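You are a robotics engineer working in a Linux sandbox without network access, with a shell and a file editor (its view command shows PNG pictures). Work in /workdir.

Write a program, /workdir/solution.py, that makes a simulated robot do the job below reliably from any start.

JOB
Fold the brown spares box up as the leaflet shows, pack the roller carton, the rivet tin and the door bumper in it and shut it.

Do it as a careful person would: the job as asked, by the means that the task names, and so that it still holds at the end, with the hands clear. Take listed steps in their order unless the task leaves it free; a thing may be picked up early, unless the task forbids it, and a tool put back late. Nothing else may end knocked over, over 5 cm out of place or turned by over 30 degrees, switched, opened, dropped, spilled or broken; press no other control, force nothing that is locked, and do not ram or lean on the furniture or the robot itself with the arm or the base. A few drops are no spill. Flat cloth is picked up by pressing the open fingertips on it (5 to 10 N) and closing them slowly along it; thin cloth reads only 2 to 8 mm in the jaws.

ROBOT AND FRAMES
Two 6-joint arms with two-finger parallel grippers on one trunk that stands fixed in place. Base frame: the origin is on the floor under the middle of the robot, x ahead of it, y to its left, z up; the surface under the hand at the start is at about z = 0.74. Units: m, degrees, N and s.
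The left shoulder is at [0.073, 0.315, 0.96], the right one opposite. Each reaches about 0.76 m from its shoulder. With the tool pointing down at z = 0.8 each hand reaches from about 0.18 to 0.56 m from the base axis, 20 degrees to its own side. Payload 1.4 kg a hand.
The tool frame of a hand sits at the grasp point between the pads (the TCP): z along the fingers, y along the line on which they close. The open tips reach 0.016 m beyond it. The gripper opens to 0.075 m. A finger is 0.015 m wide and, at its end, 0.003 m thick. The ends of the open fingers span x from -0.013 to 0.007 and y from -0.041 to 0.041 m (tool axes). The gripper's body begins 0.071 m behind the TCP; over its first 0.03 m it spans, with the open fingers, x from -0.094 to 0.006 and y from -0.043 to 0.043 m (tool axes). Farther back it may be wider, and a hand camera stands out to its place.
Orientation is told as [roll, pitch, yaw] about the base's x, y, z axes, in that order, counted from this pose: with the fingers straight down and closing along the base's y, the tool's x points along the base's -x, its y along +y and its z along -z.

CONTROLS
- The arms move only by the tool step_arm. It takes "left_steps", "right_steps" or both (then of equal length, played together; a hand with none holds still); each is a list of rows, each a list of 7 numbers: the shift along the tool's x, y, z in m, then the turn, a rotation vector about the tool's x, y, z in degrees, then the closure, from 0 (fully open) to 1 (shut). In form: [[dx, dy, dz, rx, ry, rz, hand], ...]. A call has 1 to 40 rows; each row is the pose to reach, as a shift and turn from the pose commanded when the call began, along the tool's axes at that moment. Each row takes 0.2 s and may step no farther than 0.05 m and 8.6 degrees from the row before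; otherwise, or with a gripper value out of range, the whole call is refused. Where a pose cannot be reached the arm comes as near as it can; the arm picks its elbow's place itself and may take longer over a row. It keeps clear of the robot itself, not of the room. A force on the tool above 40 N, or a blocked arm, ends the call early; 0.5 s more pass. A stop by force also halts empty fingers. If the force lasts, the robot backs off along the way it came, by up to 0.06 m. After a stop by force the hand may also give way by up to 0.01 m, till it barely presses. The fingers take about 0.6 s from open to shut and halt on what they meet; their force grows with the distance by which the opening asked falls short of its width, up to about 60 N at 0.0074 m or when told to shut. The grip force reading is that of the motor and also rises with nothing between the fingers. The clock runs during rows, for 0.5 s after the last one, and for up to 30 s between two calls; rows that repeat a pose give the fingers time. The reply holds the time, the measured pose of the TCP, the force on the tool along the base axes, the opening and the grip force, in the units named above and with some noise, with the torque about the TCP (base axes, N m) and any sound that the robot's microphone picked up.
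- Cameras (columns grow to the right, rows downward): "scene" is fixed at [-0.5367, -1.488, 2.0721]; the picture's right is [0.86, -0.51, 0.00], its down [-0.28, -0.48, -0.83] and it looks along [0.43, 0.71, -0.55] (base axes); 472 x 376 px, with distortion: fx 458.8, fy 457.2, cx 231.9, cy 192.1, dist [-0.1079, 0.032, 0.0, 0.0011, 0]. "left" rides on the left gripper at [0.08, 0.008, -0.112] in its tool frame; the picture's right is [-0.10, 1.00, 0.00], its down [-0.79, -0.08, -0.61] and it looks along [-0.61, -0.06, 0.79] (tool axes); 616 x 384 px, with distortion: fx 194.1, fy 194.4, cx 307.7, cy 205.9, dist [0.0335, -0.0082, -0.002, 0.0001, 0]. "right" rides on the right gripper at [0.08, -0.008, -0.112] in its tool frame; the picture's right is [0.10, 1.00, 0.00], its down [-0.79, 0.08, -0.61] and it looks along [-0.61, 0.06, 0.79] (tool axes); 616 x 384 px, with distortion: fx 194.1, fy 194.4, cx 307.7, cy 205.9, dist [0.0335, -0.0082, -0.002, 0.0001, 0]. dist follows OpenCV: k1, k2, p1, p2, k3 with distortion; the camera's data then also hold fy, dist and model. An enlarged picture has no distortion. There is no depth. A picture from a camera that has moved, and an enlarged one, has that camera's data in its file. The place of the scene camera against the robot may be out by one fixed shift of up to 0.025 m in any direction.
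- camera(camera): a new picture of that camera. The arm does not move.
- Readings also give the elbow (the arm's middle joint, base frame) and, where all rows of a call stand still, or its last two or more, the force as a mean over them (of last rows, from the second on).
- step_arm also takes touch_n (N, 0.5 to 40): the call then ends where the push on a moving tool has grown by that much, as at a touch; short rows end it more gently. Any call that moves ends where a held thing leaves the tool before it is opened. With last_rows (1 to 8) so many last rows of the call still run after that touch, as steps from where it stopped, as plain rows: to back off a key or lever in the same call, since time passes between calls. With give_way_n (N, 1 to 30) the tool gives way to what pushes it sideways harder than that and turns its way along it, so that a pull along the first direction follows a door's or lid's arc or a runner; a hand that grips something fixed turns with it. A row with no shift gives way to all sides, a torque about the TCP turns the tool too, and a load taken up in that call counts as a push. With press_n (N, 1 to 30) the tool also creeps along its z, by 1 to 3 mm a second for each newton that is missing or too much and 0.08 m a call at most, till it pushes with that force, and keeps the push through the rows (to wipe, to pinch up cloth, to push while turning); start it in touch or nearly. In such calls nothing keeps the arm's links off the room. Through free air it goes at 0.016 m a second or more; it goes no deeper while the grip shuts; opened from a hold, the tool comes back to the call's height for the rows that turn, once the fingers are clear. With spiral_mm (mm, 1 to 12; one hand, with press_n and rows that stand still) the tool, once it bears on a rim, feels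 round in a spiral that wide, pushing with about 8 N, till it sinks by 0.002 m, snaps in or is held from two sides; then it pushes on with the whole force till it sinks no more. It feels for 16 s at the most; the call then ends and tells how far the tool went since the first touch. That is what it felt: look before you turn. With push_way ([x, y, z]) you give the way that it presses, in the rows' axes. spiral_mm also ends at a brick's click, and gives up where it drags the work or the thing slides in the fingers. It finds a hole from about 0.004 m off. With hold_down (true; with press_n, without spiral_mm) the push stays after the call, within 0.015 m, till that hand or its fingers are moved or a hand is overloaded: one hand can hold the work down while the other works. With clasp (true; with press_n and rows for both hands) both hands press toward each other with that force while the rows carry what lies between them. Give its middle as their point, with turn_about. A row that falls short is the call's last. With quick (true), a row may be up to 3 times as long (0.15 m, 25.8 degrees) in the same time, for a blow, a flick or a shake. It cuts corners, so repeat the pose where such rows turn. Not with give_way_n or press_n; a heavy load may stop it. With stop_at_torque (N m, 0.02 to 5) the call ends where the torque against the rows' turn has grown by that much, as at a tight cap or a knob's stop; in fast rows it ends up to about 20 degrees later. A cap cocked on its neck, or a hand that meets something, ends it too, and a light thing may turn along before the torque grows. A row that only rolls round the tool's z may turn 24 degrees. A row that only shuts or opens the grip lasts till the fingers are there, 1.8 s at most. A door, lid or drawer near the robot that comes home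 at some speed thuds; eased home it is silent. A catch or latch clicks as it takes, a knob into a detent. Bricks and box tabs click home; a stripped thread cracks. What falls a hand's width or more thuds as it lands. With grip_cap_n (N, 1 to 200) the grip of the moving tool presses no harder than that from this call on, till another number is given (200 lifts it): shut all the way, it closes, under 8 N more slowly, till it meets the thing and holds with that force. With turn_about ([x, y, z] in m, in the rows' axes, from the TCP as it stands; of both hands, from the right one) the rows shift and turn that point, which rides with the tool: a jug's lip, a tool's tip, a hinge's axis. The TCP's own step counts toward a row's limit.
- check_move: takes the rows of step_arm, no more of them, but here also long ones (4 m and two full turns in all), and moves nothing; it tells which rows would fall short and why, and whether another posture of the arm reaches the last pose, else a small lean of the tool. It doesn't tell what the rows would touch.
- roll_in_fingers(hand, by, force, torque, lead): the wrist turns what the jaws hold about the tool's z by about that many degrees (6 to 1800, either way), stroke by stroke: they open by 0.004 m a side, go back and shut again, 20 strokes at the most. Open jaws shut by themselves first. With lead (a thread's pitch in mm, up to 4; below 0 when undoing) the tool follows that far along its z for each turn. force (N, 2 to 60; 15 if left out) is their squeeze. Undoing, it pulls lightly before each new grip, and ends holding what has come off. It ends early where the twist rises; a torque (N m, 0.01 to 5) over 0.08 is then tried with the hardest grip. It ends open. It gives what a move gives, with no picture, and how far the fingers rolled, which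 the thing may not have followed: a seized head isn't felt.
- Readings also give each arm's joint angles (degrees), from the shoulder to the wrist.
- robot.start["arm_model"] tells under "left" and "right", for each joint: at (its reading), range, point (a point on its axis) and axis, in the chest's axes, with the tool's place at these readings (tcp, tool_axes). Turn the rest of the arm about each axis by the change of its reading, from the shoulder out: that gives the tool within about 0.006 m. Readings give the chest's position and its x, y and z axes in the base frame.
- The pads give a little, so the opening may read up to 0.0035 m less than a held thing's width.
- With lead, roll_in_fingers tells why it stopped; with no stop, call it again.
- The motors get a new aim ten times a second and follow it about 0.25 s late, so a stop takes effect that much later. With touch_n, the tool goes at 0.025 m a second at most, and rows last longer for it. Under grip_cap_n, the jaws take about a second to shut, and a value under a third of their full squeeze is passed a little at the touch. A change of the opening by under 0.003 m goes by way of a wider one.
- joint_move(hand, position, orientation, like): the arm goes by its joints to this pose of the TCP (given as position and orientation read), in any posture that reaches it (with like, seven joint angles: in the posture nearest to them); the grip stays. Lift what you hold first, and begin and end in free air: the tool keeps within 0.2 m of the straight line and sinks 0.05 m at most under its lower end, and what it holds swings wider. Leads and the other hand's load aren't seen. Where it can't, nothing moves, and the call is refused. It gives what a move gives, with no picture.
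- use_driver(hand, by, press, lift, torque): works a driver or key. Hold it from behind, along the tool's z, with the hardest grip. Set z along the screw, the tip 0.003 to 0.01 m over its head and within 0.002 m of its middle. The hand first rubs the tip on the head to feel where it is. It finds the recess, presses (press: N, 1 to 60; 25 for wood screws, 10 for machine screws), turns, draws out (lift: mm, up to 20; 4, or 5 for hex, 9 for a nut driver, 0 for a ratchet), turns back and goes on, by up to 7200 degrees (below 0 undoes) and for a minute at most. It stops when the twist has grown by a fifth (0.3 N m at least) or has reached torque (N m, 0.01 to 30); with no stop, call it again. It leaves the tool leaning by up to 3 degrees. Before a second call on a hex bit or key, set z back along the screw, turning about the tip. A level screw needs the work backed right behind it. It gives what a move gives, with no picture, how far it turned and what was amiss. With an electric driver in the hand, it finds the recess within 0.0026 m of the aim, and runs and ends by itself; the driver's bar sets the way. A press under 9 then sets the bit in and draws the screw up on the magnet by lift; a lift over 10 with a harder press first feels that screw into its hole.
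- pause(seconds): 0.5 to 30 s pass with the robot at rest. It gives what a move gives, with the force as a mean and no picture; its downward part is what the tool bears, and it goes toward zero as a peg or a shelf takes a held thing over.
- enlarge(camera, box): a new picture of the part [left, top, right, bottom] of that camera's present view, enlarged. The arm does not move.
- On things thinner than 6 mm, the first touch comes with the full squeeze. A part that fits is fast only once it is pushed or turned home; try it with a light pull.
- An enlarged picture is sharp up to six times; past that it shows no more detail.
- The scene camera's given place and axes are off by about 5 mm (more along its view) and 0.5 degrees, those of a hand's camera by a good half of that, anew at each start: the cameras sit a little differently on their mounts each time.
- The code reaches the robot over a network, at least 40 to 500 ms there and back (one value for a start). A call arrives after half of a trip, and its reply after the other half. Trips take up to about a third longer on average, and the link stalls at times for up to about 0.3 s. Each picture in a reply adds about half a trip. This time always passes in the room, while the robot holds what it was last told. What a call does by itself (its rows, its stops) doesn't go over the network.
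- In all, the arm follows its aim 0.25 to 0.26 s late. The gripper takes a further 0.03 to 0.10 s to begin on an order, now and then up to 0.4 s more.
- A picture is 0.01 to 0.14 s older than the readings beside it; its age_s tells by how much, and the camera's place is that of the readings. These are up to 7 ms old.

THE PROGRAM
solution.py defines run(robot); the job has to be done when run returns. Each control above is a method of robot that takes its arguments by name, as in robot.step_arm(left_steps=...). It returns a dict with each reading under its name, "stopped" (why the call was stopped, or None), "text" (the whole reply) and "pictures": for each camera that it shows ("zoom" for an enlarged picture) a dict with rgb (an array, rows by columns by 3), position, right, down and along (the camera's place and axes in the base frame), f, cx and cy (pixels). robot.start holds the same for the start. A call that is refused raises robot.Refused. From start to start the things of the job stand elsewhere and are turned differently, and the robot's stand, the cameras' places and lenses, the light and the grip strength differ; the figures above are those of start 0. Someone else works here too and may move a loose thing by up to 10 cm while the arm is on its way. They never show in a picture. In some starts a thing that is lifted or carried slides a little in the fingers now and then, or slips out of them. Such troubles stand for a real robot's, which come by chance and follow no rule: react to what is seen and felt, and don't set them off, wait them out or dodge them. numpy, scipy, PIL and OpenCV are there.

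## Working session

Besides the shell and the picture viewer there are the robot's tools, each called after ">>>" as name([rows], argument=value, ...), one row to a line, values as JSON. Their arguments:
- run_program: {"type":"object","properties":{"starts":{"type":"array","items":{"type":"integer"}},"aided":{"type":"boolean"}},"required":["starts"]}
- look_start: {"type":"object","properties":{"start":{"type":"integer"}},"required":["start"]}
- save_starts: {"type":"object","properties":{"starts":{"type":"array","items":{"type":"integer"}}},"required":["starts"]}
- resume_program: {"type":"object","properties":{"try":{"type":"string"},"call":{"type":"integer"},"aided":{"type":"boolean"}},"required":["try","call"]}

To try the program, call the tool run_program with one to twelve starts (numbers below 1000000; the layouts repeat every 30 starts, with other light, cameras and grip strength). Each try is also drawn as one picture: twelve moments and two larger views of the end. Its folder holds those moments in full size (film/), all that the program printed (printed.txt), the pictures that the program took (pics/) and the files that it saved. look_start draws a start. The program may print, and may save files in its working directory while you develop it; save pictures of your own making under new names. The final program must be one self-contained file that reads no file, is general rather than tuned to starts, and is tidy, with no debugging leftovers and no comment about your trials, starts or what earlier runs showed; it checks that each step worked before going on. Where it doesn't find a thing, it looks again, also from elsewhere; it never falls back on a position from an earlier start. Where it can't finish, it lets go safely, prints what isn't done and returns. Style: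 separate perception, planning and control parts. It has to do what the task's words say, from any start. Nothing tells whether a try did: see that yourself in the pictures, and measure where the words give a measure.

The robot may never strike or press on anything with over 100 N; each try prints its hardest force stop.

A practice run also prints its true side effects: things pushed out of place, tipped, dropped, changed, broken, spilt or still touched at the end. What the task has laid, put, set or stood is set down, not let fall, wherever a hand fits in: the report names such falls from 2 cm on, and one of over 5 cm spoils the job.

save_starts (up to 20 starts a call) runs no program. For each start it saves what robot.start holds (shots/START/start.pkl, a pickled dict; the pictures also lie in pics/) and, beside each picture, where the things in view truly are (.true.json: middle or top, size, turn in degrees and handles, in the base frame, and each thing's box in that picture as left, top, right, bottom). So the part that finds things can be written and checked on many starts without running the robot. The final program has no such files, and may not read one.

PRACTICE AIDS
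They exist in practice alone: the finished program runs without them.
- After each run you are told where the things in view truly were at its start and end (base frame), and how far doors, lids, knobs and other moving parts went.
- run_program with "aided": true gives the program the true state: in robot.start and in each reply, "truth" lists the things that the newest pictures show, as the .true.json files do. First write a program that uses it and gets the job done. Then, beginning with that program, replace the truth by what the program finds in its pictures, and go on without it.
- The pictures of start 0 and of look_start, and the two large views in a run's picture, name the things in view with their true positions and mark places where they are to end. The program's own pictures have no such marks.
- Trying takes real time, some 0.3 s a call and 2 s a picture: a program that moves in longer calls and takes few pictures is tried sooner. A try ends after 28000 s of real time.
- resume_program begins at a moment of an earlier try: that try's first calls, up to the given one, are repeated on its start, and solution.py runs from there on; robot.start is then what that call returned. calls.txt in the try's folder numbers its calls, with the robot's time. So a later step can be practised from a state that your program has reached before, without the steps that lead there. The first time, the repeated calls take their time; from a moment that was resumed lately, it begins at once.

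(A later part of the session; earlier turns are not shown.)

>>> run_program(starts=[149,122,123,124,125,126,127,128,129,130,150,151], aided=true)

```text
start 149: the program ran to its end; ended at 553 s after 245 calls; force stops 0; side effects: none; picture: runs/082_start149/film.png
truly, at the start (base frame, m): brown spares box middle [0.364, -0.069, 0.741], turned 173.0 degrees; roller carton middle [0.438, 0.257, 0.751], turned 17.0 degrees; brown spares box inside top [0.364, -0.07, 0.743], turned 173.0 degrees; rivet tin middle [0.244, 0.129, 0.75], turned -16.0 degrees; door bumper middle [0.317, -0.451, 0.75], turned 31.0 degrees; brown spares box lid middle [0.339, -0.268, 0.741], turned to 0.0 degrees (shut 90.0, open 0.0); brown spares box back wall middle [0.351, -0.171, 0.741], turned to -0.0 degrees (shut 90.0, open 0.0); brown spares box right lid wing middle [0.232, -0.258, 0.741], turned to 0.0 degrees (shut 90.0, open 0.0); brown spares box right back ear middle [0.234, -0.155, 0.741], turned to 0.0 degrees (shut 90.0, open 0.0); brown spares box right front ear middle [0.26, 0.048, 0.741], turned to -0.0 degrees (shut 90.0, open 0.0); brown spares box left lid wing middle [0.445, -0.285, 0.741], turned to 0.0 degrees (shut 90.0, open 0.0); brown spares box lid flap middle [0.327, -0.361, 0.741], turned to 0.0 degrees (shut 90.0, open 0.0); brown spares box left back ear middle [0.469, -0.185, 0.741], turned to 0.0 degrees (shut 90.0, open 0.0); brown spares box inner wall middle [0.385, 0.093, 0.741], turned to -0.0 degrees (shut 90.0, open 0.0); brown spares box wall top middle [0.381, 0.064, 0.741], turned to -0.0 degrees (shut 90.0, open 0.0); brown spares box front wall middle [0.378, 0.034, 0.741], turned to -0.0 degrees (shut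 90.0, open 0.0)
truly, at the end (base frame, m): brown spares box middle [0.386, -0.034, 0.741], turned 178.0 degrees; roller carton middle [0.438, 0.257, 0.751], turned 17.0 degrees; brown spares box inside top [0.386, -0.035, 0.743], turned 178.0 degrees; rivet tin middle [0.351, 0.328, 0.75], turned -104.0 degrees; door bumper middle [0.53, 0.334, 0.75], turned -3.0 degrees; brown spares box lid flap middle [0.377, -0.328, 0.742], turned to 0.2 degrees (shut 90.0, open 0.0); brown spares box lid middle [0.38, -0.235, 0.742], turned to -0.0 degrees (shut 90.0, open 0.0); brown spares box right lid wing middle [0.272, -0.235, 0.742], turned to 0.2 degrees (shut 90.0, open 0.0); brown spares box left lid wing middle [0.487, -0.242, 0.742], turned to 0.1 degrees (shut 90.0, open 0.0); brown spares box back wall middle [0.383, -0.137, 0.742], turned to 0.0 degrees (shut 90.0, open 0.0); brown spares box inner wall middle [0.392, 0.128, 0.746], turned to 6.9 degrees (shut 90.0, open 0.0); brown spares box right back ear middle [0.265, -0.132, 0.742], turned to 0.1 degrees (shut 90.0, open 0.0); brown spares box left back ear middle [0.48, -0.14, 0.767], turned to -1.2 degrees (shut 90.0, open 0.0); brown spares box wall top middle [0.391, 0.099, 0.742], turned to 3.1 degrees (shut 90.0, open 0.0); brown spares box right front ear middle [0.272, 0.073, 0.742], turned to 0.1 degrees (shut 90.0, open 0.0); brown spares box front wall middle [0.39, 0.069, 0.742], turned to 0.0 degrees (shut 90.0, open 0.0)
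truly, parts that move: brown spares box lid turns from 90 (shut) to 0 (open) degrees: 0 at the start, -0.3 to 0 on the way, -0 at the end; brown spares box back wall turns from 90 (shut) to 0 (open) degrees: -0 at the start, -0.1 to 0.2 on the way, 0 at the end; brown spares box right lid wing turns from 90 (shut) to 0 (open) degrees: 0 at the start, 0 to 0.2 on the way, 0.2 at the end; brown spares box right back ear turns from 90 (shut) to 0 (open) degrees: 0 at the start, 0 to 0.2 on the way, 0.1 at the end; brown spares box right front ear turns from 90 (shut) to 0 (open) degrees: -0 at the start, -0 to 0.1 on the way, 0.1 at the end; brown spares box left lid wing turns from 90 (shut) to 0 (open) degrees: 0 at the start, 0 to 0.1 on the way, 0.1 at the end; brown spares box lid flap turns from 90 (shut) to 0 (open) degrees: 0 at the start, 0 to 0.2 on the way, 0.2 at the end; brown spares box left back ear turns from 90 (shut) to 0 (open) degrees: 0 at the start, -2.8 to 0.1 on the way, -1.2 at the end
lifting the edge of the side-: a move was cut short (left hand out of reach, approached as far as the arm can: row 10 (row 10: the arm would meet the robot's body; short by 0.003 m and 1.0 degrees))
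lifting the edge of the side-: a move was cut short (left hand out of reach, approached as far as the arm can: row 10 (row 10: the arm would meet the robot's body; short by 0.01 m and 2.0 degrees))
lifting the edge of the side-: a move was cut short (left hand out of reach, approached as far as the arm can: row 10 (row 10: the arm would meet the robot's body; short by 0.018 m and 3.0 degrees))
lifting the edge of the side-: a move was cut short (left hand out of reach, approached as far as the arm can: row 10 (row 10: the arm would meet the robot's body; short by 0.01 m and 2.0 degrees))
lifting the edge of the side-: a move was cut short (left hand out of reach, approached as far as the arm can: row 10 (row 10: the arm would meet the robot's body; short by 0.009 m and 2.0 degrees))
lifting the edge of the side-: a move was cut short (left hand out of reach, approached as far as the arm can: row 10 (row 10: the arm would meet the robot's body; short by 0.008 m and 1.0 degrees))
folding the side-: lifting the edge of the side- did not work
lifting the edge of the side-: a move was cut short (left hand out of reach, approached as far as the arm can: row 10 (row 10: the arm would meet the robot's body; short by 0.007 m and 1.0 degrees))
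STOPPED at 4 fold the sides lifting the edge of the side-

start 122: the program ran to its end; ended at 879 s after 332 calls; force stops 0; side effects: none; picture: runs/082_start122/film.png
truly, at the start (base frame, m): brown spares box middle [0.444, -0.064, 0.741], turned 172.0 degrees; roller carton middle [0.407, 0.222, 0.751], turned -109.0 degrees; brown spares box inside top [0.444, -0.066, 0.743], turned 172.0 degrees; rivet tin middle [0.665, 0.037, 0.75], turned 44.0 degrees; door bumper middle [0.418, -0.616, 0.75], turned 154.0 degrees; brown spares box right front ear middle [0.341, 0.054, 0.741], turned to -0.0 degrees (shut 90.0, open 0.0); brown spares box right back ear middle [0.312, -0.149, 0.741], turned to 0.0 degrees (shut 90.0, open 0.0); brown spares box right lid wing middle [0.309, -0.251, 0.741], turned to 0.0 degrees (shut 90.0, open 0.0); brown spares box right side middle [0.327, -0.047, 0.741], turned to 0.0 degrees (shut 90.0, open 0.0); brown spares box back wall middle [0.429, -0.166, 0.741], turned to -0.0 degrees (shut 90.0, open 0.0); brown spares box lid middle [0.415, -0.263, 0.741], turned to 0.0 degrees (shut 90.0, open 0.0); brown spares box front wall middle [0.458, 0.038, 0.741], turned to -0.0 degrees (shut 90.0, open 0.0); brown spares box wall top middle [0.463, 0.068, 0.741], turned to -0.0 degrees (shut 90.0, open 0.0); brown spares box inner wall middle [0.467, 0.097, 0.741], turned to -0.0 degrees (shut 90.0, open 0.0); brown spares box lid flap middle [0.402, -0.356, 0.741], turned to 0.0 degrees (shut 90.0, open 0.0); brown spares box left lid wing middle [0.521, -0.282, 0.741], turned to 0.0 degrees (shut 90.0, open 0.0)
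truly, at the end (base frame, m): brown spares box wall top middle [0.377, 0.144, 0.795], turned to 80.9 degrees (shut 90.0, open 0.0); brown spares box front wall middle [0.377, 0.147, 0.768], turned to 89.5 degrees (shut 90.0, open 0.0); brown spares box inner wall middle [0.377, 0.14, 0.769], turned to 98.2 degrees (shut 90.0, open 0.0); brown spares box lid flap middle [0.377, 0.136, 0.766], turned to 86.1 degrees (shut 90.0, open 0.0); brown spares box lid middle [0.379, 0.064, 0.791], turned to 93.8 degrees (shut 90.0, open 0.0); brown spares box right side middle [0.287, 0.068, 0.768], turned to 89.7 degrees (shut 90.0, open 0.0); brown spares box right lid wing middle [0.291, 0.065, 0.771], turned to 88.1 degrees (shut 90.0, open 0.0); brown spares box left side middle [0.47, 0.073, 0.768], turned to 89.7 degrees (shut 90.0, open 0.0); grey care caddy middle [0.455, 0.491, 0.756], turned -90.0 degrees; brown spares box back wall middle [0.38, -0.007, 0.768], turned to 88.8 degrees (shut 90.0, open 0.0); leaflet middle [0.696, -0.268, 0.885], turned -93.0 degrees
truly, parts that move: brown spares box right front ear turns from 90 (shut) to 0 (open) degrees: -0 at the start, -1.3 to 134.4 on the way, 89.6 at the end; brown spares box right back ear turns from 90 (shut) to 0 (open) degrees: 0 at the start, -1.3 to 151.6 on the way, 90.2 at the end; brown spares box right lid wing turns from 90 (shut) to 0 (open) degrees: 0 at the start, 0 to 147.6 on the way, 88.1 at the end; brown spares box right side turns from 90 (shut) to 0 (open) degrees: 0 at the start, 0 to 134.9 on the way, 89.7 at the end; brown spares box back wall turns from 90 (shut) to 0 (open) degrees: -0 at the start, -1 to 90.5 on the way, 88.8 at the end; brown spares box lid turns from 90 (shut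) to 0 (open) degrees: 0 at the start, -1.8 to 93.8 on the way, 93.8 at the end; brown spares box front wall turns from 90 (shut) to 0 (open) degrees: -0 at the start, -0.2 to 95 on the way, 89.5 at the end; brown spares box wall top turns from 90 (shut) to 0 (open) degrees: -0 at the start, -0 to 96.8 on the way, 80.9 at the end
finished 857.5 front=90/90 top=81/81 inner=94/98 back=93/89 lid=88/94 flap=86/86 side+=87/90 front ear+=84/90 back ear+=85/90 wing+=87/88 side-=88/90 front ear-=82/90 back ear-=86/90 wing-=84/88

start 123: the program ran to its end; ended at 880 s after 335 calls; force stops 0; side effects: none; picture: runs/082_start123/film.png
truly, at the start (base frame, m): brown spares box middle [0.413, 0.033, 0.741], turned 161.0 degrees; roller carton middle [0.375, 0.374, 0.751], turned -55.0 degrees; brown spares box inside top [0.412, 0.032, 0.743], turned 161.0 degrees; rivet tin middle [0.466, 0.381, 0.75], turned -113.0 degrees; door bumper middle [0.359, -0.356, 0.75], turned -88.0 degrees; brown spares box right lid wing middle [0.245, -0.126, 0.741], turned to 0.0 degrees (shut 90.0, open 0.0); brown spares box right back ear middle [0.268, -0.026, 0.741], turned to 0.0 degrees (shut 90.0, open 0.0); brown spares box right front ear middle [0.334, 0.168, 0.741], turned to -0.0 degrees (shut 90.0, open 0.0); brown spares box lid middle [0.348, -0.157, 0.741], turned to -0.0 degrees (shut 90.0, open 0.0); brown spares box back wall middle [0.379, -0.065, 0.741], turned to -0.0 degrees (shut 90.0, open 0.0); brown spares box right side middle [0.301, 0.071, 0.741], turned to 0.0 degrees (shut 90.0, open 0.0); brown spares box wall top middle [0.456, 0.159, 0.741], turned to -0.0 degrees (shut 90.0, open 0.0); brown spares box inner wall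 middle [0.465, 0.187, 0.741], turned to -0.0 degrees (shut 90.0, open 0.0); brown spares box front wall middle [0.446, 0.131, 0.741], turned to -0.0 degrees (shut 90.0, open 0.0); brown spares box lid flap middle [0.317, -0.246, 0.741], turned to 0.0 degrees (shut 90.0, open 0.0); brown spares box left lid wing middle [0.448, -0.195, 0.741], turned to 0.0 degrees (shut 90.0, open 0.0)
truly, at the end (base frame, m): brown spares box wall top middle [0.374, 0.149, 0.795], turned to 81.9 degrees (shut 90.0, open 0.0); brown spares box front wall middle [0.374, 0.152, 0.768], turned to 89.6 degrees (shut 90.0, open 0.0); brown spares box inner wall middle [0.374, 0.145, 0.769], turned to 98.3 degrees (shut 90.0, open 0.0); brown spares box lid flap middle [0.374, 0.141, 0.766], turned to 84.7 degrees (shut 90.0, open 0.0); brown spares box lid middle [0.375, 0.069, 0.791], turned to 94.0 degrees (shut 90.0, open 0.0); brown spares box right side middle [0.283, 0.074, 0.768], turned to 89.6 degrees (shut 90.0, open 0.0); brown spares box right lid wing middle [0.287, 0.07, 0.771], turned to 88.1 degrees (shut 90.0, open 0.0); brown spares box left side middle [0.466, 0.076, 0.768], turned to 89.6 degrees (shut 90.0, open 0.0); brown spares box back wall middle [0.376, -0.002, 0.768], turned to 88.6 degrees (shut 90.0, open 0.0); strike plunger middle [0.325, -0.595, 0.745], turned -87.0 degrees; drive hub middle [0.328, -0.645, 0.748], turned -95.0 degrees; leaflet middle [0.656, -0.046, 0.885], turned -92.0 degrees; detent block middle [0.395, -0.67, 0.747], turned -86.0 degrees
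truly, parts that move: brown spares box right lid wing turns from 90 (shut) to 0 (open) degrees: 0 at the start, 0 to 146.6 on the way, 88.1 at the end; brown spares box right back ear turns from 90 (shut) to 0 (open) degrees: 0 at the start, -5.1 to 151.2 on the way, 89.5 at the end; brown spares box right front ear turns from 90 (shut) to 0 (open) degrees: -0 at the start, -5.2 to 134.6 on the way, 89.6 at the end; brown spares box lid turns from 90 (shut) to 0 (open) degrees: -0 at the start, -1.5 to 94 on the way, 94 at the end; brown spares box back wall turns from 90 (shut) to 0 (open) degrees: -0 at the start, -0.7 to 90.5 on the way, 88.6 at the end; brown spares box right side turns from 90 (shut) to 0 (open) degrees: 0 at the start, 0 to 137.2 on the way, 89.6 at the end; brown spares box wall top turns from 90 (shut) to 0 (open) degrees: -0 at the start, -0 to 97 on the way, 81.9 at the end; brown spares box inner wall turns from 90 (shut) to 0 (open) degrees: -0 at the start, -0 to 101.5 on the way, 98.3 at the end
   resumed after stopped in row 19 (left hand): the held thing left the tool; the commanded pose is now the measured one
finished 859.1 front=90/90 top=81/82 inner=95/98 back=98/89 lid=84/94 flap=84/85 side+=87/90 front ear+=84/90 back ear+=86/90 wing+=87/88 side-=88/90 front ear-=84/90 back ear-=86/90 wing-=83/88

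start 124: the program ran to its end; ended at 1021 s after 336 calls; force stops 0; side effects: none; picture: runs/082_start124/film.png
truly, at the start (base frame, m): brown spares box middle [0.456, 0.071, 0.741], turned -170.0 degrees; roller carton middle [0.445, 0.313, 0.751], turned 159.0 degrees; brown spares box inside top [0.456, 0.07, 0.743], turned -170.0 degrees; rivet tin middle [0.618, 0.263, 0.75], turned 154.0 degrees; door bumper middle [0.385, -0.414, 0.75], turned 24.0 degrees; brown spares box right front ear middle [0.321, 0.151, 0.741], turned to -0.0 degrees (shut 90.0, open 0.0); brown spares box inner wall middle [0.426, 0.231, 0.741], turned to -0.0 degrees (shut 90.0, open 0.0); brown spares box wall top middle [0.432, 0.202, 0.741], turned to -0.0 degrees (shut 90.0, open 0.0); brown spares box front wall middle [0.437, 0.173, 0.741], turned to -0.0 degrees (shut 90.0, open 0.0); brown spares box right back ear middle [0.358, -0.051, 0.741], turned to 0.0 degrees (shut 90.0, open 0.0); brown spares box right lid wing middle [0.387, -0.149, 0.741], turned to 0.0 degrees (shut 90.0, open 0.0); brown spares box right side middle [0.339, 0.05, 0.741], turned to 0.0 degrees (shut 90.0, open 0.0); brown spares box left front ear middle [0.553, 0.193, 0.741], turned to -0.0 degrees (shut 90.0, open 0.0); brown spares box back wall middle [0.474, -0.03, 0.741], turned to -0.0 degrees (shut 90.0, open 0.0); brown spares box lid middle [0.492, -0.127, 0.741], turned to 0.0 degrees (shut 90.0, open 0.0); brown spares box left side middle [0.572, 0.093, 0.741], turned to 0.0 degrees (shut 90.0, open 0.0)
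truly, at the end (base frame, m): brown spares box wall top middle [0.375, 0.145, 0.795], turned to 80.7 degrees (shut 90.0, open 0.0); brown spares box front wall middle [0.375, 0.148, 0.768], turned to 89.5 degrees (shut 90.0, open 0.0); brown spares box inner wall middle [0.375, 0.141, 0.769], turned to 98.4 degrees (shut 90.0, open 0.0); brown spares box lid flap middle [0.375, 0.137, 0.766], turned to 85.9 degrees (shut 90.0, open 0.0); brown spares box lid middle [0.376, 0.065, 0.791], turned to 94.0 degrees (shut 90.0, open 0.0); brown spares box right side middle [0.284, 0.07, 0.768], turned to 89.7 degrees (shut 90.0, open 0.0); brown spares box right lid wing middle [0.288, 0.067, 0.771], turned to 88.1 degrees (shut 90.0, open 0.0); brown spares box left side middle [0.467, 0.072, 0.768], turned to 89.7 degrees (shut 90.0, open 0.0); brown spares box back wall middle [0.376, -0.006, 0.768], turned to 88.6 degrees (shut 90.0, open 0.0); grey care caddy middle [0.455, 0.591, 0.756], turned -90.0 degrees
truly, parts that move: brown spares box right front ear turns from 90 (shut) to 0 (open) degrees: -0 at the start, -1 to 134.2 on the way, 89.6 at the end; brown spares box inner wall turns from 90 (shut) to 0 (open) degrees: -0 at the start, -0 to 108.1 on the way, 98.4 at the end; brown spares box wall top turns from 90 (shut) to 0 (open) degrees: -0 at the start, -0 to 97.9 on the way, 80.7 at the end; brown spares box front wall turns from 90 (shut) to 0 (open) degrees: -0 at the start, -0.3 to 94.3 on the way, 89.5 at the end; brown spares box right back ear turns from 90 (shut) to 0 (open) degrees: 0 at the start, -1 to 151.2 on the way, 90 at the end; brown spares box right lid wing turns from 90 (shut) to 0 (open) degrees: 0 at the start, 0 to 146.2 on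 the way, 88.1 at the end; brown spares box right side turns from 90 (shut) to 0 (open) degrees: 0 at the start, 0 to 134.8 on the way, 89.7 at the end; brown spares box left front ear turns from 90 (shut) to 0 (open) degrees: -0 at the start, -4.3 to 134.1 on the way, 89.6 at the end
   resumed after stopped in row 23 (left hand): the held thing left the tool; the commanded pose is now the measured one
finished 997.3 front=89/90 top=81/81 inner=95/98 back=98/89 lid=80/94 flap=84/86 side+=88/90 front ear+=84/90 back ear+=86/90 wing+=86/88 side-=88/90 front ear-=85/90 back ear-=87/90 wing-=83/88

start 125: the program ran to its end; ended at 873 s after 343 calls; force stops 0; side effects: none; picture: runs/082_start125/film.png
truly, at the start (base frame, m): brown spares box middle [0.453, -0.031, 0.741], turned 141.0 degrees; roller carton middle [0.523, 0.22, 0.751], turned -154.0 degrees; brown spares box inside top [0.452, -0.032, 0.743], turned 141.0 degrees; rivet tin middle [0.48, 0.319, 0.75], turned -148.0 degrees; door bumper middle [0.533, -0.345, 0.75], turned 108.0 degrees; brown spares box lid middle [0.326, -0.186, 0.741], turned to -0.0 degrees (shut 90.0, open 0.0); brown spares box right lid wing middle [0.241, -0.121, 0.741], turned to 0.0 degrees (shut 90.0, open 0.0); brown spares box back wall middle [0.388, -0.111, 0.741], turned to 0.0 degrees (shut 90.0, open 0.0); brown spares box right back ear middle [0.297, -0.035, 0.741], turned to 0.0 degrees (shut 90.0, open 0.0); grey care caddy middle [0.455, 0.591, 0.756], turned -90.0 degrees; brown spares box lid flap middle [0.266, -0.259, 0.741], turned to -0.0 degrees (shut 90.0, open 0.0); brown spares box left lid wing middle [0.406, -0.257, 0.741], turned to 0.0 degrees (shut 90.0,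 open 0.0); brown spares box left back ear middle [0.48, -0.185, 0.741], turned to 0.0 degrees (shut 90.0, open 0.0); brown spares box right side middle [0.362, 0.044, 0.741], turned to -0.0 degrees (shut 90.0, open 0.0); brown spares box left side middle [0.545, -0.106, 0.741], turned to -0.0 degrees (shut 90.0, open 0.0); brown spares box front wall middle [0.519, 0.049, 0.742], turned to -0.0 degrees (shut 90.0, open 0.0)
truly, at the end (base frame, m): brown spares box wall top middle [0.373, 0.149, 0.795], turned to 81.4 degrees (shut 90.0, open 0.0); brown spares box front wall middle [0.373, 0.153, 0.768], turned to 89.5 degrees (shut 90.0, open 0.0); brown spares box inner wall middle [0.373, 0.145, 0.769], turned to 97.7 degrees (shut 90.0, open 0.0); brown spares box lid flap middle [0.373, 0.141, 0.766], turned to 85.9 degrees (shut 90.0, open 0.0); brown spares box lid middle [0.375, 0.069, 0.791], turned to 94.0 degrees (shut 90.0, open 0.0); brown spares box right side middle [0.283, 0.074, 0.768], turned to 89.7 degrees (shut 90.0, open 0.0); brown spares box right lid wing middle [0.287, 0.07, 0.771], turned to 88.1 degrees (shut 90.0, open 0.0); brown spares box left side middle [0.466, 0.078, 0.768], turned to 89.7 degrees (shut 90.0, open 0.0); brown spares box back wall middle [0.376, -0.001, 0.768], turned to 88.6 degrees (shut 90.0, open 0.0); grey care caddy middle [0.455, 0.591, 0.756], turned -90.0 degrees
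truly, parts that move: brown spares box lid turns from 90 (shut) to 0 (open) degrees: -0 at the start, -1.8 to 94 on the way, 94 at the end; brown spares box right lid wing turns from 90 (shut) to 0 (open) degrees: 0 at the start, 0 to 148.7 on the way, 88.1 at the end; brown spares box back wall turns from 90 (shut) to 0 (open) degrees: 0 at the start, -0.5 to 90.5 on the way, 88.6 at the end; brown spares box right back ear turns from 90 (shut) to 0 (open) degrees: 0 at the start, -2 to 151.1 on the way, 90.4 at the end; brown spares box lid flap turns from 90 (shut) to 0 (open) degrees: -0 at the start, -1.9 to 103 on the way, 85.9 at the end; brown spares box left lid wing turns from 90 (shut) to 0 (open) degrees: 0 at the start, 0 to 131.5 on the way, 88.1 at the end; brown spares box left back ear turns from 90 (shut) to 0 (open) degrees: 0 at the start, -4.2 to 148.3 on the way, 90.4 at the end; brown spares box right side turns from 90 (shut) to 0 (open) degrees: -0 at the start, -0 to 135.4 on the way, 89.7 at the end
finished 851.5 front=89/90 top=76/81 inner=99/98 back=92/89 lid=90/94 flap=86/86 side+=87/90 front ear+=83/90 back ear+=85/90 wing+=87/88 side-=88/90 front ear-=83/90 back ear-=84/90 wing-=84/88

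start 126: the program ran to its end; ended at 861 s after 336 calls; force stops 0; side effects: none; picture: runs/082_start126/film.png
truly, at the start (base frame, m): brown spares box middle [0.34, 0.038, 0.741], turned -178.0 degrees; roller carton middle [0.311, 0.293, 0.751], turned 121.0 degrees; brown spares box inside top [0.34, 0.036, 0.743], turned -178.0 degrees; rivet tin middle [0.497, 0.269, 0.75], turned -47.0 degrees; door bumper middle [0.457, -0.359, 0.75], turned -63.0 degrees; brown spares box right back ear middle [0.226, -0.068, 0.741], turned to 0.0 degrees (shut 90.0, open 0.0); brown spares box back wall middle [0.344, -0.065, 0.741], turned to -0.0 degrees (shut 90.0, open 0.0); brown spares box right side middle [0.222, 0.034, 0.741], turned to -0.0 degrees (shut 90.0, open 0.0); brown spares box right lid wing middle [0.24, -0.17, 0.741], turned to 0.0 degrees (shut 90.0, open 0.0); brown spares box lid middle [0.347, -0.163, 0.741], turned to 0.0 degrees (shut 90.0, open 0.0); brown spares box inner wall middle [0.335, 0.2, 0.741], turned to -0.0 degrees (shut 90.0, open 0.0); brown spares box wall top middle [0.336, 0.171, 0.741], turned to -0.0 degrees (shut 90.0, open 0.0); brown spares box front wall middle [0.337, 0.141, 0.741], turned to -0.0 degrees (shut 90.0, open 0.0); brown spares box right front ear middle [0.219, 0.137, 0.741], turned to -0.0 degrees (shut 90.0, open 0.0); brown spares box left back ear middle [0.462, -0.061, 0.741], turned to 0.0 degrees (shut 90.0, open 0.0); brown spares box left side middle [0.459, 0.042, 0.741], turned to -0.0 degrees (shut 90.0, open 0.0)
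truly, at the end (base frame, m): brown spares box wall top middle [0.375, 0.147, 0.795], turned to 82.5 degrees (shut 90.0, open 0.0); brown spares box front wall middle [0.375, 0.15, 0.768], turned to 89.5 degrees (shut 90.0, open 0.0); brown spares box inner wall middle [0.375, 0.143, 0.769], turned to 96.7 degrees (shut 90.0, open 0.0); brown spares box lid flap middle [0.375, 0.139, 0.766], turned to 85.7 degrees (shut 90.0, open 0.0); brown spares box lid middle [0.375, 0.067, 0.791], turned to 94.2 degrees (shut 90.0, open 0.0); brown spares box right side middle [0.284, 0.073, 0.768], turned to 89.7 degrees (shut 90.0, open 0.0); brown spares box right lid wing middle [0.287, 0.069, 0.771], turned to 88.1 degrees (shut 90.0, open 0.0); brown spares box left side middle [0.467, 0.073, 0.768], turned to 89.7 degrees (shut 90.0, open 0.0); brown spares box back wall middle [0.375, -0.004, 0.768], turned to 88.4 degrees (shut 90.0, open 0.0); strike plunger middle [0.325, -0.645, 0.745], turned -87.0 degrees; leaflet middle [0.656, -0.029, 0.885], turned -91.0 degrees
truly, parts that move: brown spares box right back ear turns from 90 (shut) to 0 (open) degrees: 0 at the start, -3.6 to 151.2 on the way, 90.1 at the end; brown spares box back wall turns from 90 (shut) to 0 (open) degrees: -0 at the start, -0.5 to 90.5 on the way, 88.4 at the end; brown spares box right side turns from 90 (shut) to 0 (open) degrees: -0 at the start, -0 to 136.4 on the way, 89.7 at the end; brown spares box right lid wing turns from 90 (shut) to 0 (open) degrees: 0 at the start, 0 to 147.3 on the way, 88.1 at the end; brown spares box lid turns from 90 (shut) to 0 (open) degrees: 0 at the start, -1.6 to 94.2 on the way, 94.2 at the end; brown spares box inner wall turns from 90 (shut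) to 0 (open) degrees: -0 at the start, -0 to 99.7 on the way, 96.7 at the end; brown spares box wall top turns from 90 (shut) to 0 (open) degrees: -0 at the start, -0 to 97.8 on the way, 82.5 at the end; brown spares box front wall turns from 90 (shut) to 0 (open) degrees: -0 at the start, -0.2 to 94.6 on the way, 89.5 at the end
finished 840.1 front=89/90 top=69/82 inner=100/97 back=97/88 lid=86/94 flap=83/86 side+=87/90 front ear+=83/90 back ear+=85/90 wing+=86/88 side-=87/90 front ear-=83/90 back ear-=86/90 wing-=84/88

start 127: the program ran to its end; ended at 1017 s after 356 calls; force stops 0; side effects: none; picture: runs/082_start127/film.png
truly, at the start (base frame, m): brown spares box middle [0.452, 0.001, 0.741], turned 173.0 degrees; roller carton middle [0.431, 0.239, 0.751], turned 137.0 degrees; brown spares box inside top [0.452, -0.001, 0.743], turned 173.0 degrees; rivet tin middle [0.436, 0.351, 0.75], turned -103.0 degrees; door bumper middle [0.469, -0.365, 0.75], turned -42.0 degrees; brown spares box right back ear middle [0.323, -0.086, 0.741], turned to 0.0 degrees (shut 90.0, open 0.0); brown spares box right lid wing middle [0.321, -0.189, 0.741], turned to 0.0 degrees (shut 90.0, open 0.0); brown spares box right side middle [0.335, 0.015, 0.741], turned to 0.0 degrees (shut 90.0, open 0.0); brown spares box back wall middle [0.44, -0.102, 0.741], turned to -0.0 degrees (shut 90.0, open 0.0); brown spares box lid middle [0.428, -0.199, 0.741], turned to 0.0 degrees (shut 90.0, open 0.0); brown spares box right front ear middle [0.348, 0.117, 0.741], turned to -0.0 degrees (shut 90.0, open 0.0); brown spares box lid flap middle [0.416, -0.292, 0.741], turned to 0.0 degrees (shut 90.0, open 0.0); brown spares box left back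 ear middle [0.557, -0.115, 0.741], turned to 0.0 degrees (shut 90.0, open 0.0); brown spares box front wall middle [0.465, 0.103, 0.741], turned to -0.0 degrees (shut 90.0, open 0.0); brown spares box left lid wing middle [0.534, -0.215, 0.741], turned to 0.0 degrees (shut 90.0, open 0.0); brown spares box wall top middle [0.469, 0.133, 0.741], turned to -0.0 degrees (shut 90.0, open 0.0)
truly, at the end (base frame, m): brown spares box middle [0.374, 0.138, 0.741], turned 177.0 degrees; brown spares box inside top [0.374, 0.137, 0.743], turned 177.0 degrees; brown spares box wall top middle [0.377, 0.212, 0.795], turned to 82.0 degrees (shut 90.0, open 0.0); brown spares box front wall middle [0.378, 0.215, 0.768], turned to 89.5 degrees (shut 90.0, open 0.0); brown spares box inner wall middle [0.377, 0.208, 0.769], turned to 97.6 degrees (shut 90.0, open 0.0); brown spares box lid flap middle [0.377, 0.204, 0.766], turned to 86.3 degrees (shut 90.0, open 0.0); brown spares box lid middle [0.374, 0.133, 0.791], turned to 93.2 degrees (shut 90.0, open 0.0); brown spares box right lid wing middle [0.286, 0.139, 0.771], turned to 88.1 degrees (shut 90.0, open 0.0); brown spares box right side middle [0.282, 0.142, 0.768], turned to 89.6 degrees (shut 90.0, open 0.0); brown spares box left side middle [0.466, 0.134, 0.768], turned to 89.6 degrees (shut 90.0, open 0.0); brown spares box back wall middle [0.37, 0.061, 0.768], turned to 89.4 degrees (shut 90.0, open 0.0); grey care caddy middle [0.455, 0.591, 0.756], turned -90.0 degrees; leaflet middle [0.713, -0.101, 0.885], turned -91.0 degrees
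truly, parts that move: brown spares box right back ear turns from 90 (shut) to 0 (open) degrees: 0 at the start, -3.2 to 151.7 on the way, 89.6 at the end; brown spares box right lid wing turns from 90 (shut) to 0 (open) degrees: 0 at the start, 0 to 150.9 on the way, 88.1 at the end; brown spares box right side turns from 90 (shut) to 0 (open) degrees: 0 at the start, 0 to 136.1 on the way, 89.6 at the end; brown spares box back wall turns from 90 (shut) to 0 (open) degrees: -0 at the start, -0.9 to 90.5 on the way, 89.4 at the end; brown spares box lid turns from 90 (shut) to 0 (open) degrees: 0 at the start, -0.7 to 93.2 on the way, 93.2 at the end; brown spares box right front ear turns from 90 (shut) to 0 (open) degrees: -0 at the start, -3.2 to 134.1 on the way, 89.6 at the end; brown spares box lid flap turns from 90 (shut) to 0 (open) degrees: 0 at the start, -2.5 to 105.4 on the way, 86.3 at the end; brown spares box left back ear turns from 90 (shut) to 0 (open) degrees: 0 at the start, -4 to 148.8 on the way, 89.6 at the end
shutting the lid: the flap did not go behind the front wall
finished 999.0 front=89/90 top=77/82 inner=98/98 back=94/89 lid=94/93 flap=86/86 side+=87/90 front ear+=84/90 back ear+=85/90 wing+=87/88 side-=88/90 front ear-=84/90 back ear-=86/90 wing-=85/88

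start 128: the program ran to its end; ended at 973 s after 339 calls; force stops 0; side effects: none; picture: runs/082_start128/film.png
truly, at the start (base frame, m): brown spares box middle [0.44, -0.082, 0.741], turned 167.0 degrees; roller carton middle [0.356, 0.158, 0.751], turned 7.0 degrees; brown spares box inside top [0.44, -0.083, 0.743], turned 167.0 degrees; rivet tin middle [0.595, 0.172, 0.75], turned -131.0 degrees; door bumper middle [0.42, -0.512, 0.75], turned 54.0 degrees; brown spares box right front ear middle [0.349, 0.045, 0.741], turned to -0.0 degrees (shut 90.0, open 0.0); brown spares box right side middle [0.325, -0.055, 0.741], turned to 0.0 degrees (shut 90.0, open 0.0); brown spares box right back ear middle [0.302, -0.155, 0.741], turned to 0.0 degrees (shut 90.0, open 0.0); brown spares box right lid wing middle [0.289, -0.256, 0.741], turned to 0.0 degrees (shut 90.0, open 0.0); brown spares box front wall middle [0.464, 0.019, 0.741], turned to -0.0 degrees (shut 90.0, open 0.0); brown spares box wall top middle [0.47, 0.048, 0.741], turned to -0.0 degrees (shut 90.0, open 0.0); brown spares box inner wall middle [0.477, 0.077, 0.741], turned to -0.0 degrees (shut 90.0, open 0.0); brown spares box back wall middle [0.417, -0.182, 0.741], turned to -0.0 degrees (shut 90.0, open 0.0); brown spares box lid middle [0.394, -0.278, 0.741], turned to -0.0 degrees (shut 90.0, open 0.0); brown spares box lid flap middle [0.373, -0.369, 0.741], turned to 0.0 degrees (shut 90.0, open 0.0); brown spares box left front ear middle [0.578, -0.009, 0.741], turned to -0.0 degrees (shut 90.0, open 0.0)
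truly, at the end (base frame, m): brown spares box wall top middle [0.375, 0.14, 0.795], turned to 80.2 degrees (shut 90.0, open 0.0); brown spares box front wall middle [0.376, 0.143, 0.768], turned to 89.6 degrees (shut 90.0, open 0.0); brown spares box inner wall middle [0.375, 0.136, 0.77], turned to 98.9 degrees (shut 90.0, open 0.0); brown spares box lid flap middle [0.375, 0.132, 0.766], turned to 86.6 degrees (shut 90.0, open 0.0); brown spares box lid middle [0.374, 0.06, 0.791], turned to 93.4 degrees (shut 90.0, open 0.0); brown spares box right side middle [0.283, 0.068, 0.768], turned to 89.6 degrees (shut 90.0, open 0.0); brown spares box right lid wing middle [0.287, 0.064, 0.771], turned to 88.1 degrees (shut 90.0, open 0.0); brown spares box left side middle [0.466, 0.065, 0.768], turned to 89.6 degrees (shut 90.0, open 0.0); grey care caddy middle [0.455, 0.491, 0.756], turned -90.0 degrees; brown spares box back wall middle [0.373, -0.011, 0.768], turned to 89.2 degrees (shut 90.0, open 0.0); leaflet middle [0.709, -0.219, 0.885], turned -88.0 degrees
truly, parts that move: brown spares box right front ear turns from 90 (shut) to 0 (open) degrees: -0 at the start, -0.7 to 133.7 on the way, 89.6 at the end; brown spares box right side turns from 90 (shut) to 0 (open) degrees: 0 at the start, 0 to 134.5 on the way, 89.6 at the end; brown spares box right back ear turns from 90 (shut) to 0 (open) degrees: 0 at the start, -0.6 to 151.3 on the way, 89.6 at the end; brown spares box right lid wing turns from 90 (shut) to 0 (open) degrees: 0 at the start, 0 to 146.1 on the way, 88.1 at the end; brown spares box front wall turns from 90 (shut) to 0 (open) degrees: -0 at the start, -0.2 to 94.6 on the way, 89.6 at the end; brown spares box wall top turns from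 90 (shut) to 0 (open) degrees: -0 at the start, -0 to 96.5 on the way, 80.2 at the end; brown spares box inner wall turns from 90 (shut) to 0 (open) degrees: -0 at the start, -0.1 to 101 on the way, 98.9 at the end; brown spares box back wall turns from 90 (shut) to 0 (open) degrees: -0 at the start, -1.3 to 90.5 on the way, 89.2 at the end
finished 949.1 front=90/90 top=80/80 inner=96/99 back=98/89 lid=80/93 flap=83/87 side+=87/90 front ear+=84/90 back ear+=86/90 wing+=86/88 side-=88/90 front ear-=84/90 back ear-=86/90 wing-=83/88

start 129: the program ran to its end; ended at 908 s after 335 calls; force stops 0; side effects: none; picture: runs/082_start129/film.png
truly, at the start (base frame, m): brown spares box middle [0.462, 0.027, 0.741], turned 170.0 degrees; roller carton middle [0.416, 0.302, 0.751], turned 56.0 degrees; brown spares box inside top [0.462, 0.025, 0.743], turned 170.0 degrees; rivet tin middle [0.606, 0.316, 0.75], turned -170.0 degrees; door bumper middle [0.403, -0.436, 0.75], turned -160.0 degrees; brown spares box right front ear middle [0.364, 0.148, 0.741], turned to -0.0 degrees (shut 90.0, open 0.0); brown spares box inner wall middle [0.49, 0.187, 0.741], turned to -0.0 degrees (shut 90.0, open 0.0); brown spares box wall top middle [0.485, 0.158, 0.741], turned to -0.0 degrees (shut 90.0, open 0.0); brown spares box right side middle [0.346, 0.048, 0.741], turned to 0.0 degrees (shut 90.0, open 0.0); brown spares box front wall middle [0.48, 0.128, 0.741], turned to -0.0 degrees (shut 90.0, open 0.0); brown spares box right back ear middle [0.328, -0.053, 0.741], turned to 0.0 degrees (shut 90.0, open 0.0); brown spares box right lid wing middle [0.321, -0.156, 0.741], turned to 0.0 degrees (shut 90.0, open 0.0); brown spares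 box back wall middle [0.444, -0.075, 0.741], turned to -0.0 degrees (shut 90.0, open 0.0); brown spares box lid middle [0.427, -0.171, 0.741], turned to 0.0 degrees (shut 90.0, open 0.0); brown spares box lid flap middle [0.41, -0.263, 0.741], turned to 0.0 degrees (shut 90.0, open 0.0); brown spares box left front ear middle [0.596, 0.107, 0.741], turned to -0.0 degrees (shut 90.0, open 0.0)
truly, at the end (base frame, m): brown spares box wall top middle [0.379, 0.152, 0.795], turned to 81.2 degrees (shut 90.0, open 0.0); brown spares box front wall middle [0.379, 0.155, 0.768], turned to 89.5 degrees (shut 90.0, open 0.0); brown spares box inner wall middle [0.379, 0.148, 0.769], turned to 98.0 degrees (shut 90.0, open 0.0); brown spares box lid flap middle [0.379, 0.144, 0.766], turned to 85.6 degrees (shut 90.0, open 0.0); brown spares box lid middle [0.38, 0.072, 0.791], turned to 94.3 degrees (shut 90.0, open 0.0); brown spares box right side middle [0.288, 0.077, 0.768], turned to 89.7 degrees (shut 90.0, open 0.0); brown spares box right lid wing middle [0.292, 0.073, 0.771], turned to 88.1 degrees (shut 90.0, open 0.0); brown spares box left side middle [0.471, 0.08, 0.768], turned to 89.7 degrees (shut 90.0, open 0.0); brown spares box back wall middle [0.381, 0.001, 0.768], turned to 88.4 degrees (shut 90.0, open 0.0); grey care caddy middle [0.455, 0.591, 0.756], turned -90.0 degrees
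truly, parts that move: brown spares box right front ear turns from 90 (shut) to 0 (open) degrees: -0 at the start, -4.8 to 134.4 on the way, 89.6 at the end; brown spares box inner wall turns from 90 (shut) to 0 (open) degrees: -0 at the start, -0 to 101.4 on the way, 98 at the end; brown spares box wall top turns from 90 (shut) to 0 (open) degrees: -0 at the start, -0 to 97.1 on the way, 81.2 at the end; brown spares box right side turns from 90 (shut) to 0 (open) degrees: 0 at the start, 0 to 137 on the way, 89.7 at the end; brown spares box front wall turns from 90 (shut) to 0 (open) degrees: -0 at the start, -0.2 to 95.1 on the way, 89.5 at the end; brown spares box right back ear turns from 90 (shut) to 0 (open) degrees: 0 at the start, -4.7 to 151.3 on the way, 89.7 at the end; brown spares box right lid wing turns from 90 (shut) to 0 (open) degrees: 0 at the start, 0 to 148.1 on the way, 88.1 at the end; brown spares box back wall turns from 90 (shut) to 0 (open) degrees: -0 at the start, -0.9 to 90.5 on the way, 88.4 at the end
   resumed after stopped in row 7 (left hand): the held thing left the tool; the commanded pose is now the measured one
finished 886.2 front=89/90 top=83/81 inner=94/98 back=96/88 lid=89/94 flap=83/86 side+=87/90 front ear+=84/90 back ear+=86/90 wing+=86/88 side-=88/90 front ear-=84/90 back ear-=86/90 wing-=84/88

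start 130: the program ran to its end; ended at 888 s after 337 calls; force stops 0; side effects: none; picture: runs/082_start130/film.png
truly, at the start (base frame, m): brown spares box middle [0.362, 0.024, 0.741], turned 169.0 degrees; roller carton middle [0.4, 0.404, 0.751], turned -26.0 degrees; brown spares box inside top [0.361, 0.023, 0.743], turned 169.0 degrees; rivet tin middle [0.49, 0.319, 0.75], turned -178.0 degrees; door bumper middle [0.336, -0.389, 0.75], turned 24.0 degrees; brown spares box back wall middle [0.341, -0.077, 0.741], turned to -0.0 degrees (shut 90.0, open 0.0); brown spares box lid middle [0.322, -0.173, 0.741], turned to 0.0 degrees (shut 90.0, open 0.0); brown spares box right back ear middle [0.226, -0.053, 0.741], turned to 0.0 degrees (shut 90.0, open 0.0); brown spares box left back ear middle [0.457, -0.1, 0.741], turned to 0.0 degrees (shut 90.0, open 0.0); brown spares box right lid wing middle [0.216, -0.155, 0.741], turned to 0.0 degrees (shut 90.0, open 0.0); brown spares box right side middle [0.246, 0.048, 0.741], turned to 0.0 degrees (shut 90.0, open 0.0); brown spares box left lid wing middle [0.426, -0.197, 0.741], turned to 0.0 degrees (shut 90.0, open 0.0); brown spares box left side middle [0.478, 0.001, 0.741], turned to 0.0 degrees (shut 90.0, open 0.0); grey care caddy middle [0.355, 0.691, 0.756], turned -90.0 degrees; brown spares box lid flap middle [0.303, -0.265, 0.741], turned to 0.0 degrees (shut 90.0, open 0.0); brown spares box front wall middle [0.382, 0.125, 0.741], turned to -0.0 degrees (shut 90.0, open 0.0)
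truly, at the end (base frame, m): brown spares box wall top middle [0.352, 0.144, 0.795], turned to 82.1 degrees (shut 90.0, open 0.0); brown spares box front wall middle [0.352, 0.147, 0.768], turned to 89.5 degrees (shut 90.0, open 0.0); brown spares box inner wall middle [0.352, 0.14, 0.769], turned to 97.1 degrees (shut 90.0, open 0.0); brown spares box lid flap middle [0.352, 0.136, 0.766], turned to 86.7 degrees (shut 90.0, open 0.0); brown spares box lid middle [0.353, 0.064, 0.791], turned to 93.4 degrees (shut 90.0, open 0.0); brown spares box right lid wing middle [0.265, 0.066, 0.771], turned to 88.1 degrees (shut 90.0, open 0.0); brown spares box right side middle [0.261, 0.069, 0.768], turned to 89.6 degrees (shut 90.0, open 0.0); brown spares box left side middle [0.445, 0.071, 0.768], turned to 89.6 degrees (shut 90.0, open 0.0); brown spares box back wall middle [0.354, -0.007, 0.768], turned to 89.3 degrees (shut 90.0, open 0.0); strike plunger middle [0.275, -0.595, 0.745], turned -87.0 degrees; leaflet middle [0.606, 0.053, 0.885], turned -87.0 degrees; drive hub middle [0.278, -0.645, 0.748], turned -95.0 degrees; detent block middle [0.345, -0.67, 0.747], turned -86.0 degrees
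truly, parts that move: brown spares box back wall turns from 90 (shut) to 0 (open) degrees: -0 at the start, -3.1 to 90.5 on the way, 89.3 at the end; brown spares box lid turns from 90 (shut) to 0 (open) degrees: 0 at the start, -0.1 to 93.4 on the way, 93.4 at the end; brown spares box right back ear turns from 90 (shut) to 0 (open) degrees: 0 at the start, -2.6 to 151.4 on the way, 89.6 at the end; brown spares box left back ear turns from 90 (shut) to 0 (open) degrees: 0 at the start, -3.9 to 150.3 on the way, 89.6 at the end; brown spares box right lid wing turns from 90 (shut) to 0 (open) degrees: 0 at the start, 0 to 149.3 on the way, 88.1 at the end; brown spares box right side turns from 90 (shut) to 0 (open) degrees: 0 at the start, 0 to 135.8 on the way, 89.6 at the end; brown spares box left lid wing turns from 90 (shut) to 0 (open) degrees: 0 at the start, 0 to 132.4 on the way, 88.1 at the end; brown spares box left side turns from 90 (shut) to 0 (open) degrees: 0 at the start, 0 to 136.5 on the way, 89.6 at the end
finished 865.2 front=90/90 top=80/82 inner=98/97 back=95/89 lid=93/93 flap=83/87 side+=87/90 front ear+=84/90 back ear+=85/90 wing+=86/88 side-=87/90 front ear-=86/90 back ear-=86/90 wing-=84/88

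start 150: the program ran to its end; ended at 1007 s after 359 calls; force stops 0; side effects: none; picture: runs/082_start150/film.png
truly, at the start (base frame, m): brown spares box middle [0.434, 0.085, 0.741], turned -171.0 degrees; roller carton middle [0.457, 0.419, 0.751], turned 120.0 degrees; brown spares box inside top [0.435, 0.084, 0.743], turned -171.0 degrees; rivet tin middle [0.562, 0.345, 0.75], turned -131.0 degrees; door bumper middle [0.384, -0.314, 0.75], turned 154.0 degrees; brown spares box right back ear middle [0.333, -0.034, 0.741], turned to 0.0 degrees (shut 90.0, open 0.0); brown spares box right side middle [0.317, 0.067, 0.741], turned to 0.0 degrees (shut 90.0, open 0.0); brown spares box right lid wing middle [0.359, -0.133, 0.741], turned to 0.0 degrees (shut 90.0, open 0.0); brown spares box back wall middle [0.45, -0.017, 0.741], turned to -0.0 degrees (shut 90.0, open 0.0); grey care caddy middle [0.455, 0.691, 0.756], turned -90.0 degrees; brown spares box right front ear middle [0.302, 0.169, 0.741], turned to -0.0 degrees (shut 90.0, open 0.0); brown spares box lid middle [0.465, -0.114, 0.741], turned to 0.0 degrees (shut 90.0, open 0.0); brown spares box front wall middle [0.418, 0.187, 0.741], turned to -0.0 degrees (shut 90.0, open 0.0); brown spares box lid flap middle [0.479, -0.206, 0.741], turned to 0.0 degrees (shut 90.0, open 0.0); brown spares box wall top middle [0.414, 0.217, 0.741], turned to -0.0 degrees (shut 90.0, open 0.0); brown spares box left back ear middle [0.567, 0.002, 0.741], turned to 0.0 degrees (shut 90.0, open 0.0)
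truly, at the end (base frame, m): brown spares box wall top middle [0.371, 0.152, 0.795], turned to 79.9 degrees (shut 90.0, open 0.0); brown spares box front wall middle [0.371, 0.156, 0.768], turned to 89.6 degrees (shut 90.0, open 0.0); brown spares box inner wall middle [0.371, 0.149, 0.77], turned to 99.2 degrees (shut 90.0, open 0.0); brown spares box lid flap middle [0.371, 0.144, 0.766], turned to 85.8 degrees (shut 90.0, open 0.0); brown spares box lid middle [0.372, 0.073, 0.791], turned to 94.1 degrees (shut 90.0, open 0.0); brown spares box right side middle [0.281, 0.077, 0.768], turned to 89.7 degrees (shut 90.0, open 0.0); brown spares box right lid wing middle [0.285, 0.073, 0.771], turned to 88.1 degrees (shut 90.0, open 0.0); brown spares box left side middle [0.464, 0.081, 0.768], turned to 89.7 degrees (shut 90.0, open 0.0); brown spares box back wall middle [0.373, 0.002, 0.768], turned to 88.5 degrees (shut 90.0, open 0.0); strike plunger middle [0.375, -0.595, 0.745], turned -87.0 degrees; drive hub middle [0.378, -0.645, 0.748], turned -95.0 degrees
truly, parts that move: brown spares box right back ear turns from 90 (shut) to 0 (open) degrees: 0 at the start, -2.7 to 151.9 on the way, 90.8 at the end; brown spares box right side turns from 90 (shut) to 0 (open) degrees: 0 at the start, 0 to 135.8 on the way, 89.7 at the end; brown spares box right lid wing turns from 90 (shut) to 0 (open) degrees: 0 at the start, 0 to 147.3 on the way, 88.1 at the end; brown spares box back wall turns from 90 (shut) to 0 (open) degrees: -0 at the start, -1.5 to 90.5 on the way, 88.5 at the end; brown spares box right front ear turns from 90 (shut) to 0 (open) degrees: -0 at the start, -2.7 to 134.2 on the way, 89.6 at the end; brown spares box lid turns from 90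 (shut) to 0 (open) degrees: 0 at the start, -1.3 to 94.1 on the way, 94.1 at the end; brown spares box front wall turns from 90 (shut) to 0 (open) degrees: -0 at the start, -0.2 to 94.5 on the way, 89.6 at the end; brown spares box lid flap turns from 90 (shut) to 0 (open) degrees: 0 at the start, -1.9 to 102.3 on the way, 85.8 at the end
finished 983.8 front=90/90 top=76/80 inner=99/99 back=91/88 lid=87/94 flap=86/86 side+=87/90 front ear+=84/90 back ear+=86/91 wing+=87/88 side-=88/90 front ear-=84/90 back ear-=89/91 wing-=84/88

start 151: the program ran to its end; ended at 990 s after 333 calls; force stops 0; side effects: none; picture: runs/082_start151/film.png
truly, at the start (base frame, m): brown spares box middle [0.411, -0.002, 0.741], turned 161.0 degrees; roller carton middle [0.349, 0.299, 0.751], turned -126.0 degrees; brown spares box inside top [0.411, -0.004, 0.743], turned 161.0 degrees; rivet tin middle [0.454, 0.375, 0.75], turned 134.0 degrees; door bumper middle [0.462, -0.346, 0.75], turned -88.0 degrees; brown spares box right front ear middle [0.333, 0.133, 0.741], turned to -0.0 degrees (shut 90.0, open 0.0); brown spares box inner wall middle [0.464, 0.152, 0.741], turned to -0.0 degrees (shut 90.0, open 0.0); brown spares box wall top middle [0.455, 0.124, 0.741], turned to -0.0 degrees (shut 90.0, open 0.0); brown spares box front wall middle [0.445, 0.096, 0.741], turned to -0.0 degrees (shut 90.0, open 0.0); brown spares box right back ear middle [0.266, -0.06, 0.741], turned to 0.0 degrees (shut 90.0, open 0.0); brown spares box right side middle [0.299, 0.037, 0.741], turned to -0.0 degrees (shut 90.0, open 0.0); brown spares box right lid wing middle [0.243, -0.16, 0.741], turned to 0.0 degrees (shut 90.0, open 0.0); brown spares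 box back wall middle [0.377, -0.1, 0.741], turned to -0.0 degrees (shut 90.0, open 0.0); brown spares box lid middle [0.345, -0.192, 0.741], turned to -0.0 degrees (shut 90.0, open 0.0); brown spares box lid flap middle [0.315, -0.281, 0.741], turned to 0.0 degrees (shut 90.0, open 0.0); brown spares box left front ear middle [0.556, 0.056, 0.741], turned to -0.0 degrees (shut 90.0, open 0.0)
truly, at the end (base frame, m): brown spares box wall top middle [0.371, 0.153, 0.795], turned to 80.1 degrees (shut 90.0, open 0.0); brown spares box front wall middle [0.371, 0.156, 0.768], turned to 89.6 degrees (shut 90.0, open 0.0); brown spares box inner wall middle [0.371, 0.149, 0.77], turned to 99.0 degrees (shut 90.0, open 0.0); brown spares box lid flap middle [0.371, 0.145, 0.766], turned to 85.9 degrees (shut 90.0, open 0.0); brown spares box lid middle [0.373, 0.073, 0.791], turned to 94.0 degrees (shut 90.0, open 0.0); brown spares box right side middle [0.281, 0.077, 0.768], turned to 89.7 degrees (shut 90.0, open 0.0); brown spares box right lid wing middle [0.285, 0.073, 0.771], turned to 88.1 degrees (shut 90.0, open 0.0); brown spares box left side middle [0.464, 0.081, 0.768], turned to 89.7 degrees (shut 90.0, open 0.0); brown spares box back wall middle [0.374, 0.002, 0.768], turned to 88.6 degrees (shut 90.0, open 0.0); strike plunger middle [0.375, -0.645, 0.745], turned -87.0 degrees
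truly, parts that move: brown spares box right front ear turns from 90 (shut) to 0 (open) degrees: -0 at the start, -3.6 to 134.5 on the way, 89.6 at the end; brown spares box inner wall turns from 90 (shut) to 0 (open) degrees: -0 at the start, -0 to 102.7 on the way, 99 at the end; brown spares box wall top turns from 90 (shut) to 0 (open) degrees: -0 at the start, -0 to 97 on the way, 80.1 at the end; brown spares box front wall turns from 90 (shut) to 0 (open) degrees: -0 at the start, -0.3 to 94.8 on the way, 89.6 at the end; brown spares box right back ear turns from 90 (shut) to 0 (open) degrees: 0 at the start, -3.6 to 150.5 on the way, 90 at the end; brown spares box right side turns from 90 (shut) to 0 (open) degrees: -0 at the start, -0 to 136.4 on the way, 89.7 at the end; brown spares box right lid wing turns from 90 (shut) to 0 (open) degrees: 0 at the start, 0 to 148.2 on the way, 88.1 at the end; brown spares box back wall turns from 90 (shut) to 0 (open) degrees: -0 at the start, -1.7 to 90.5 on the way, 88.6 at the end
finished 966.4 front=90/90 top=87/80 inner=101/99 back=95/89 lid=90/94 flap=86/86 side+=87/90 front ear+=84/90 back ear+=83/90 wing+=85/88 side-=88/90 front ear-=84/90 back ear-=86/90 wing-=87/88
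```

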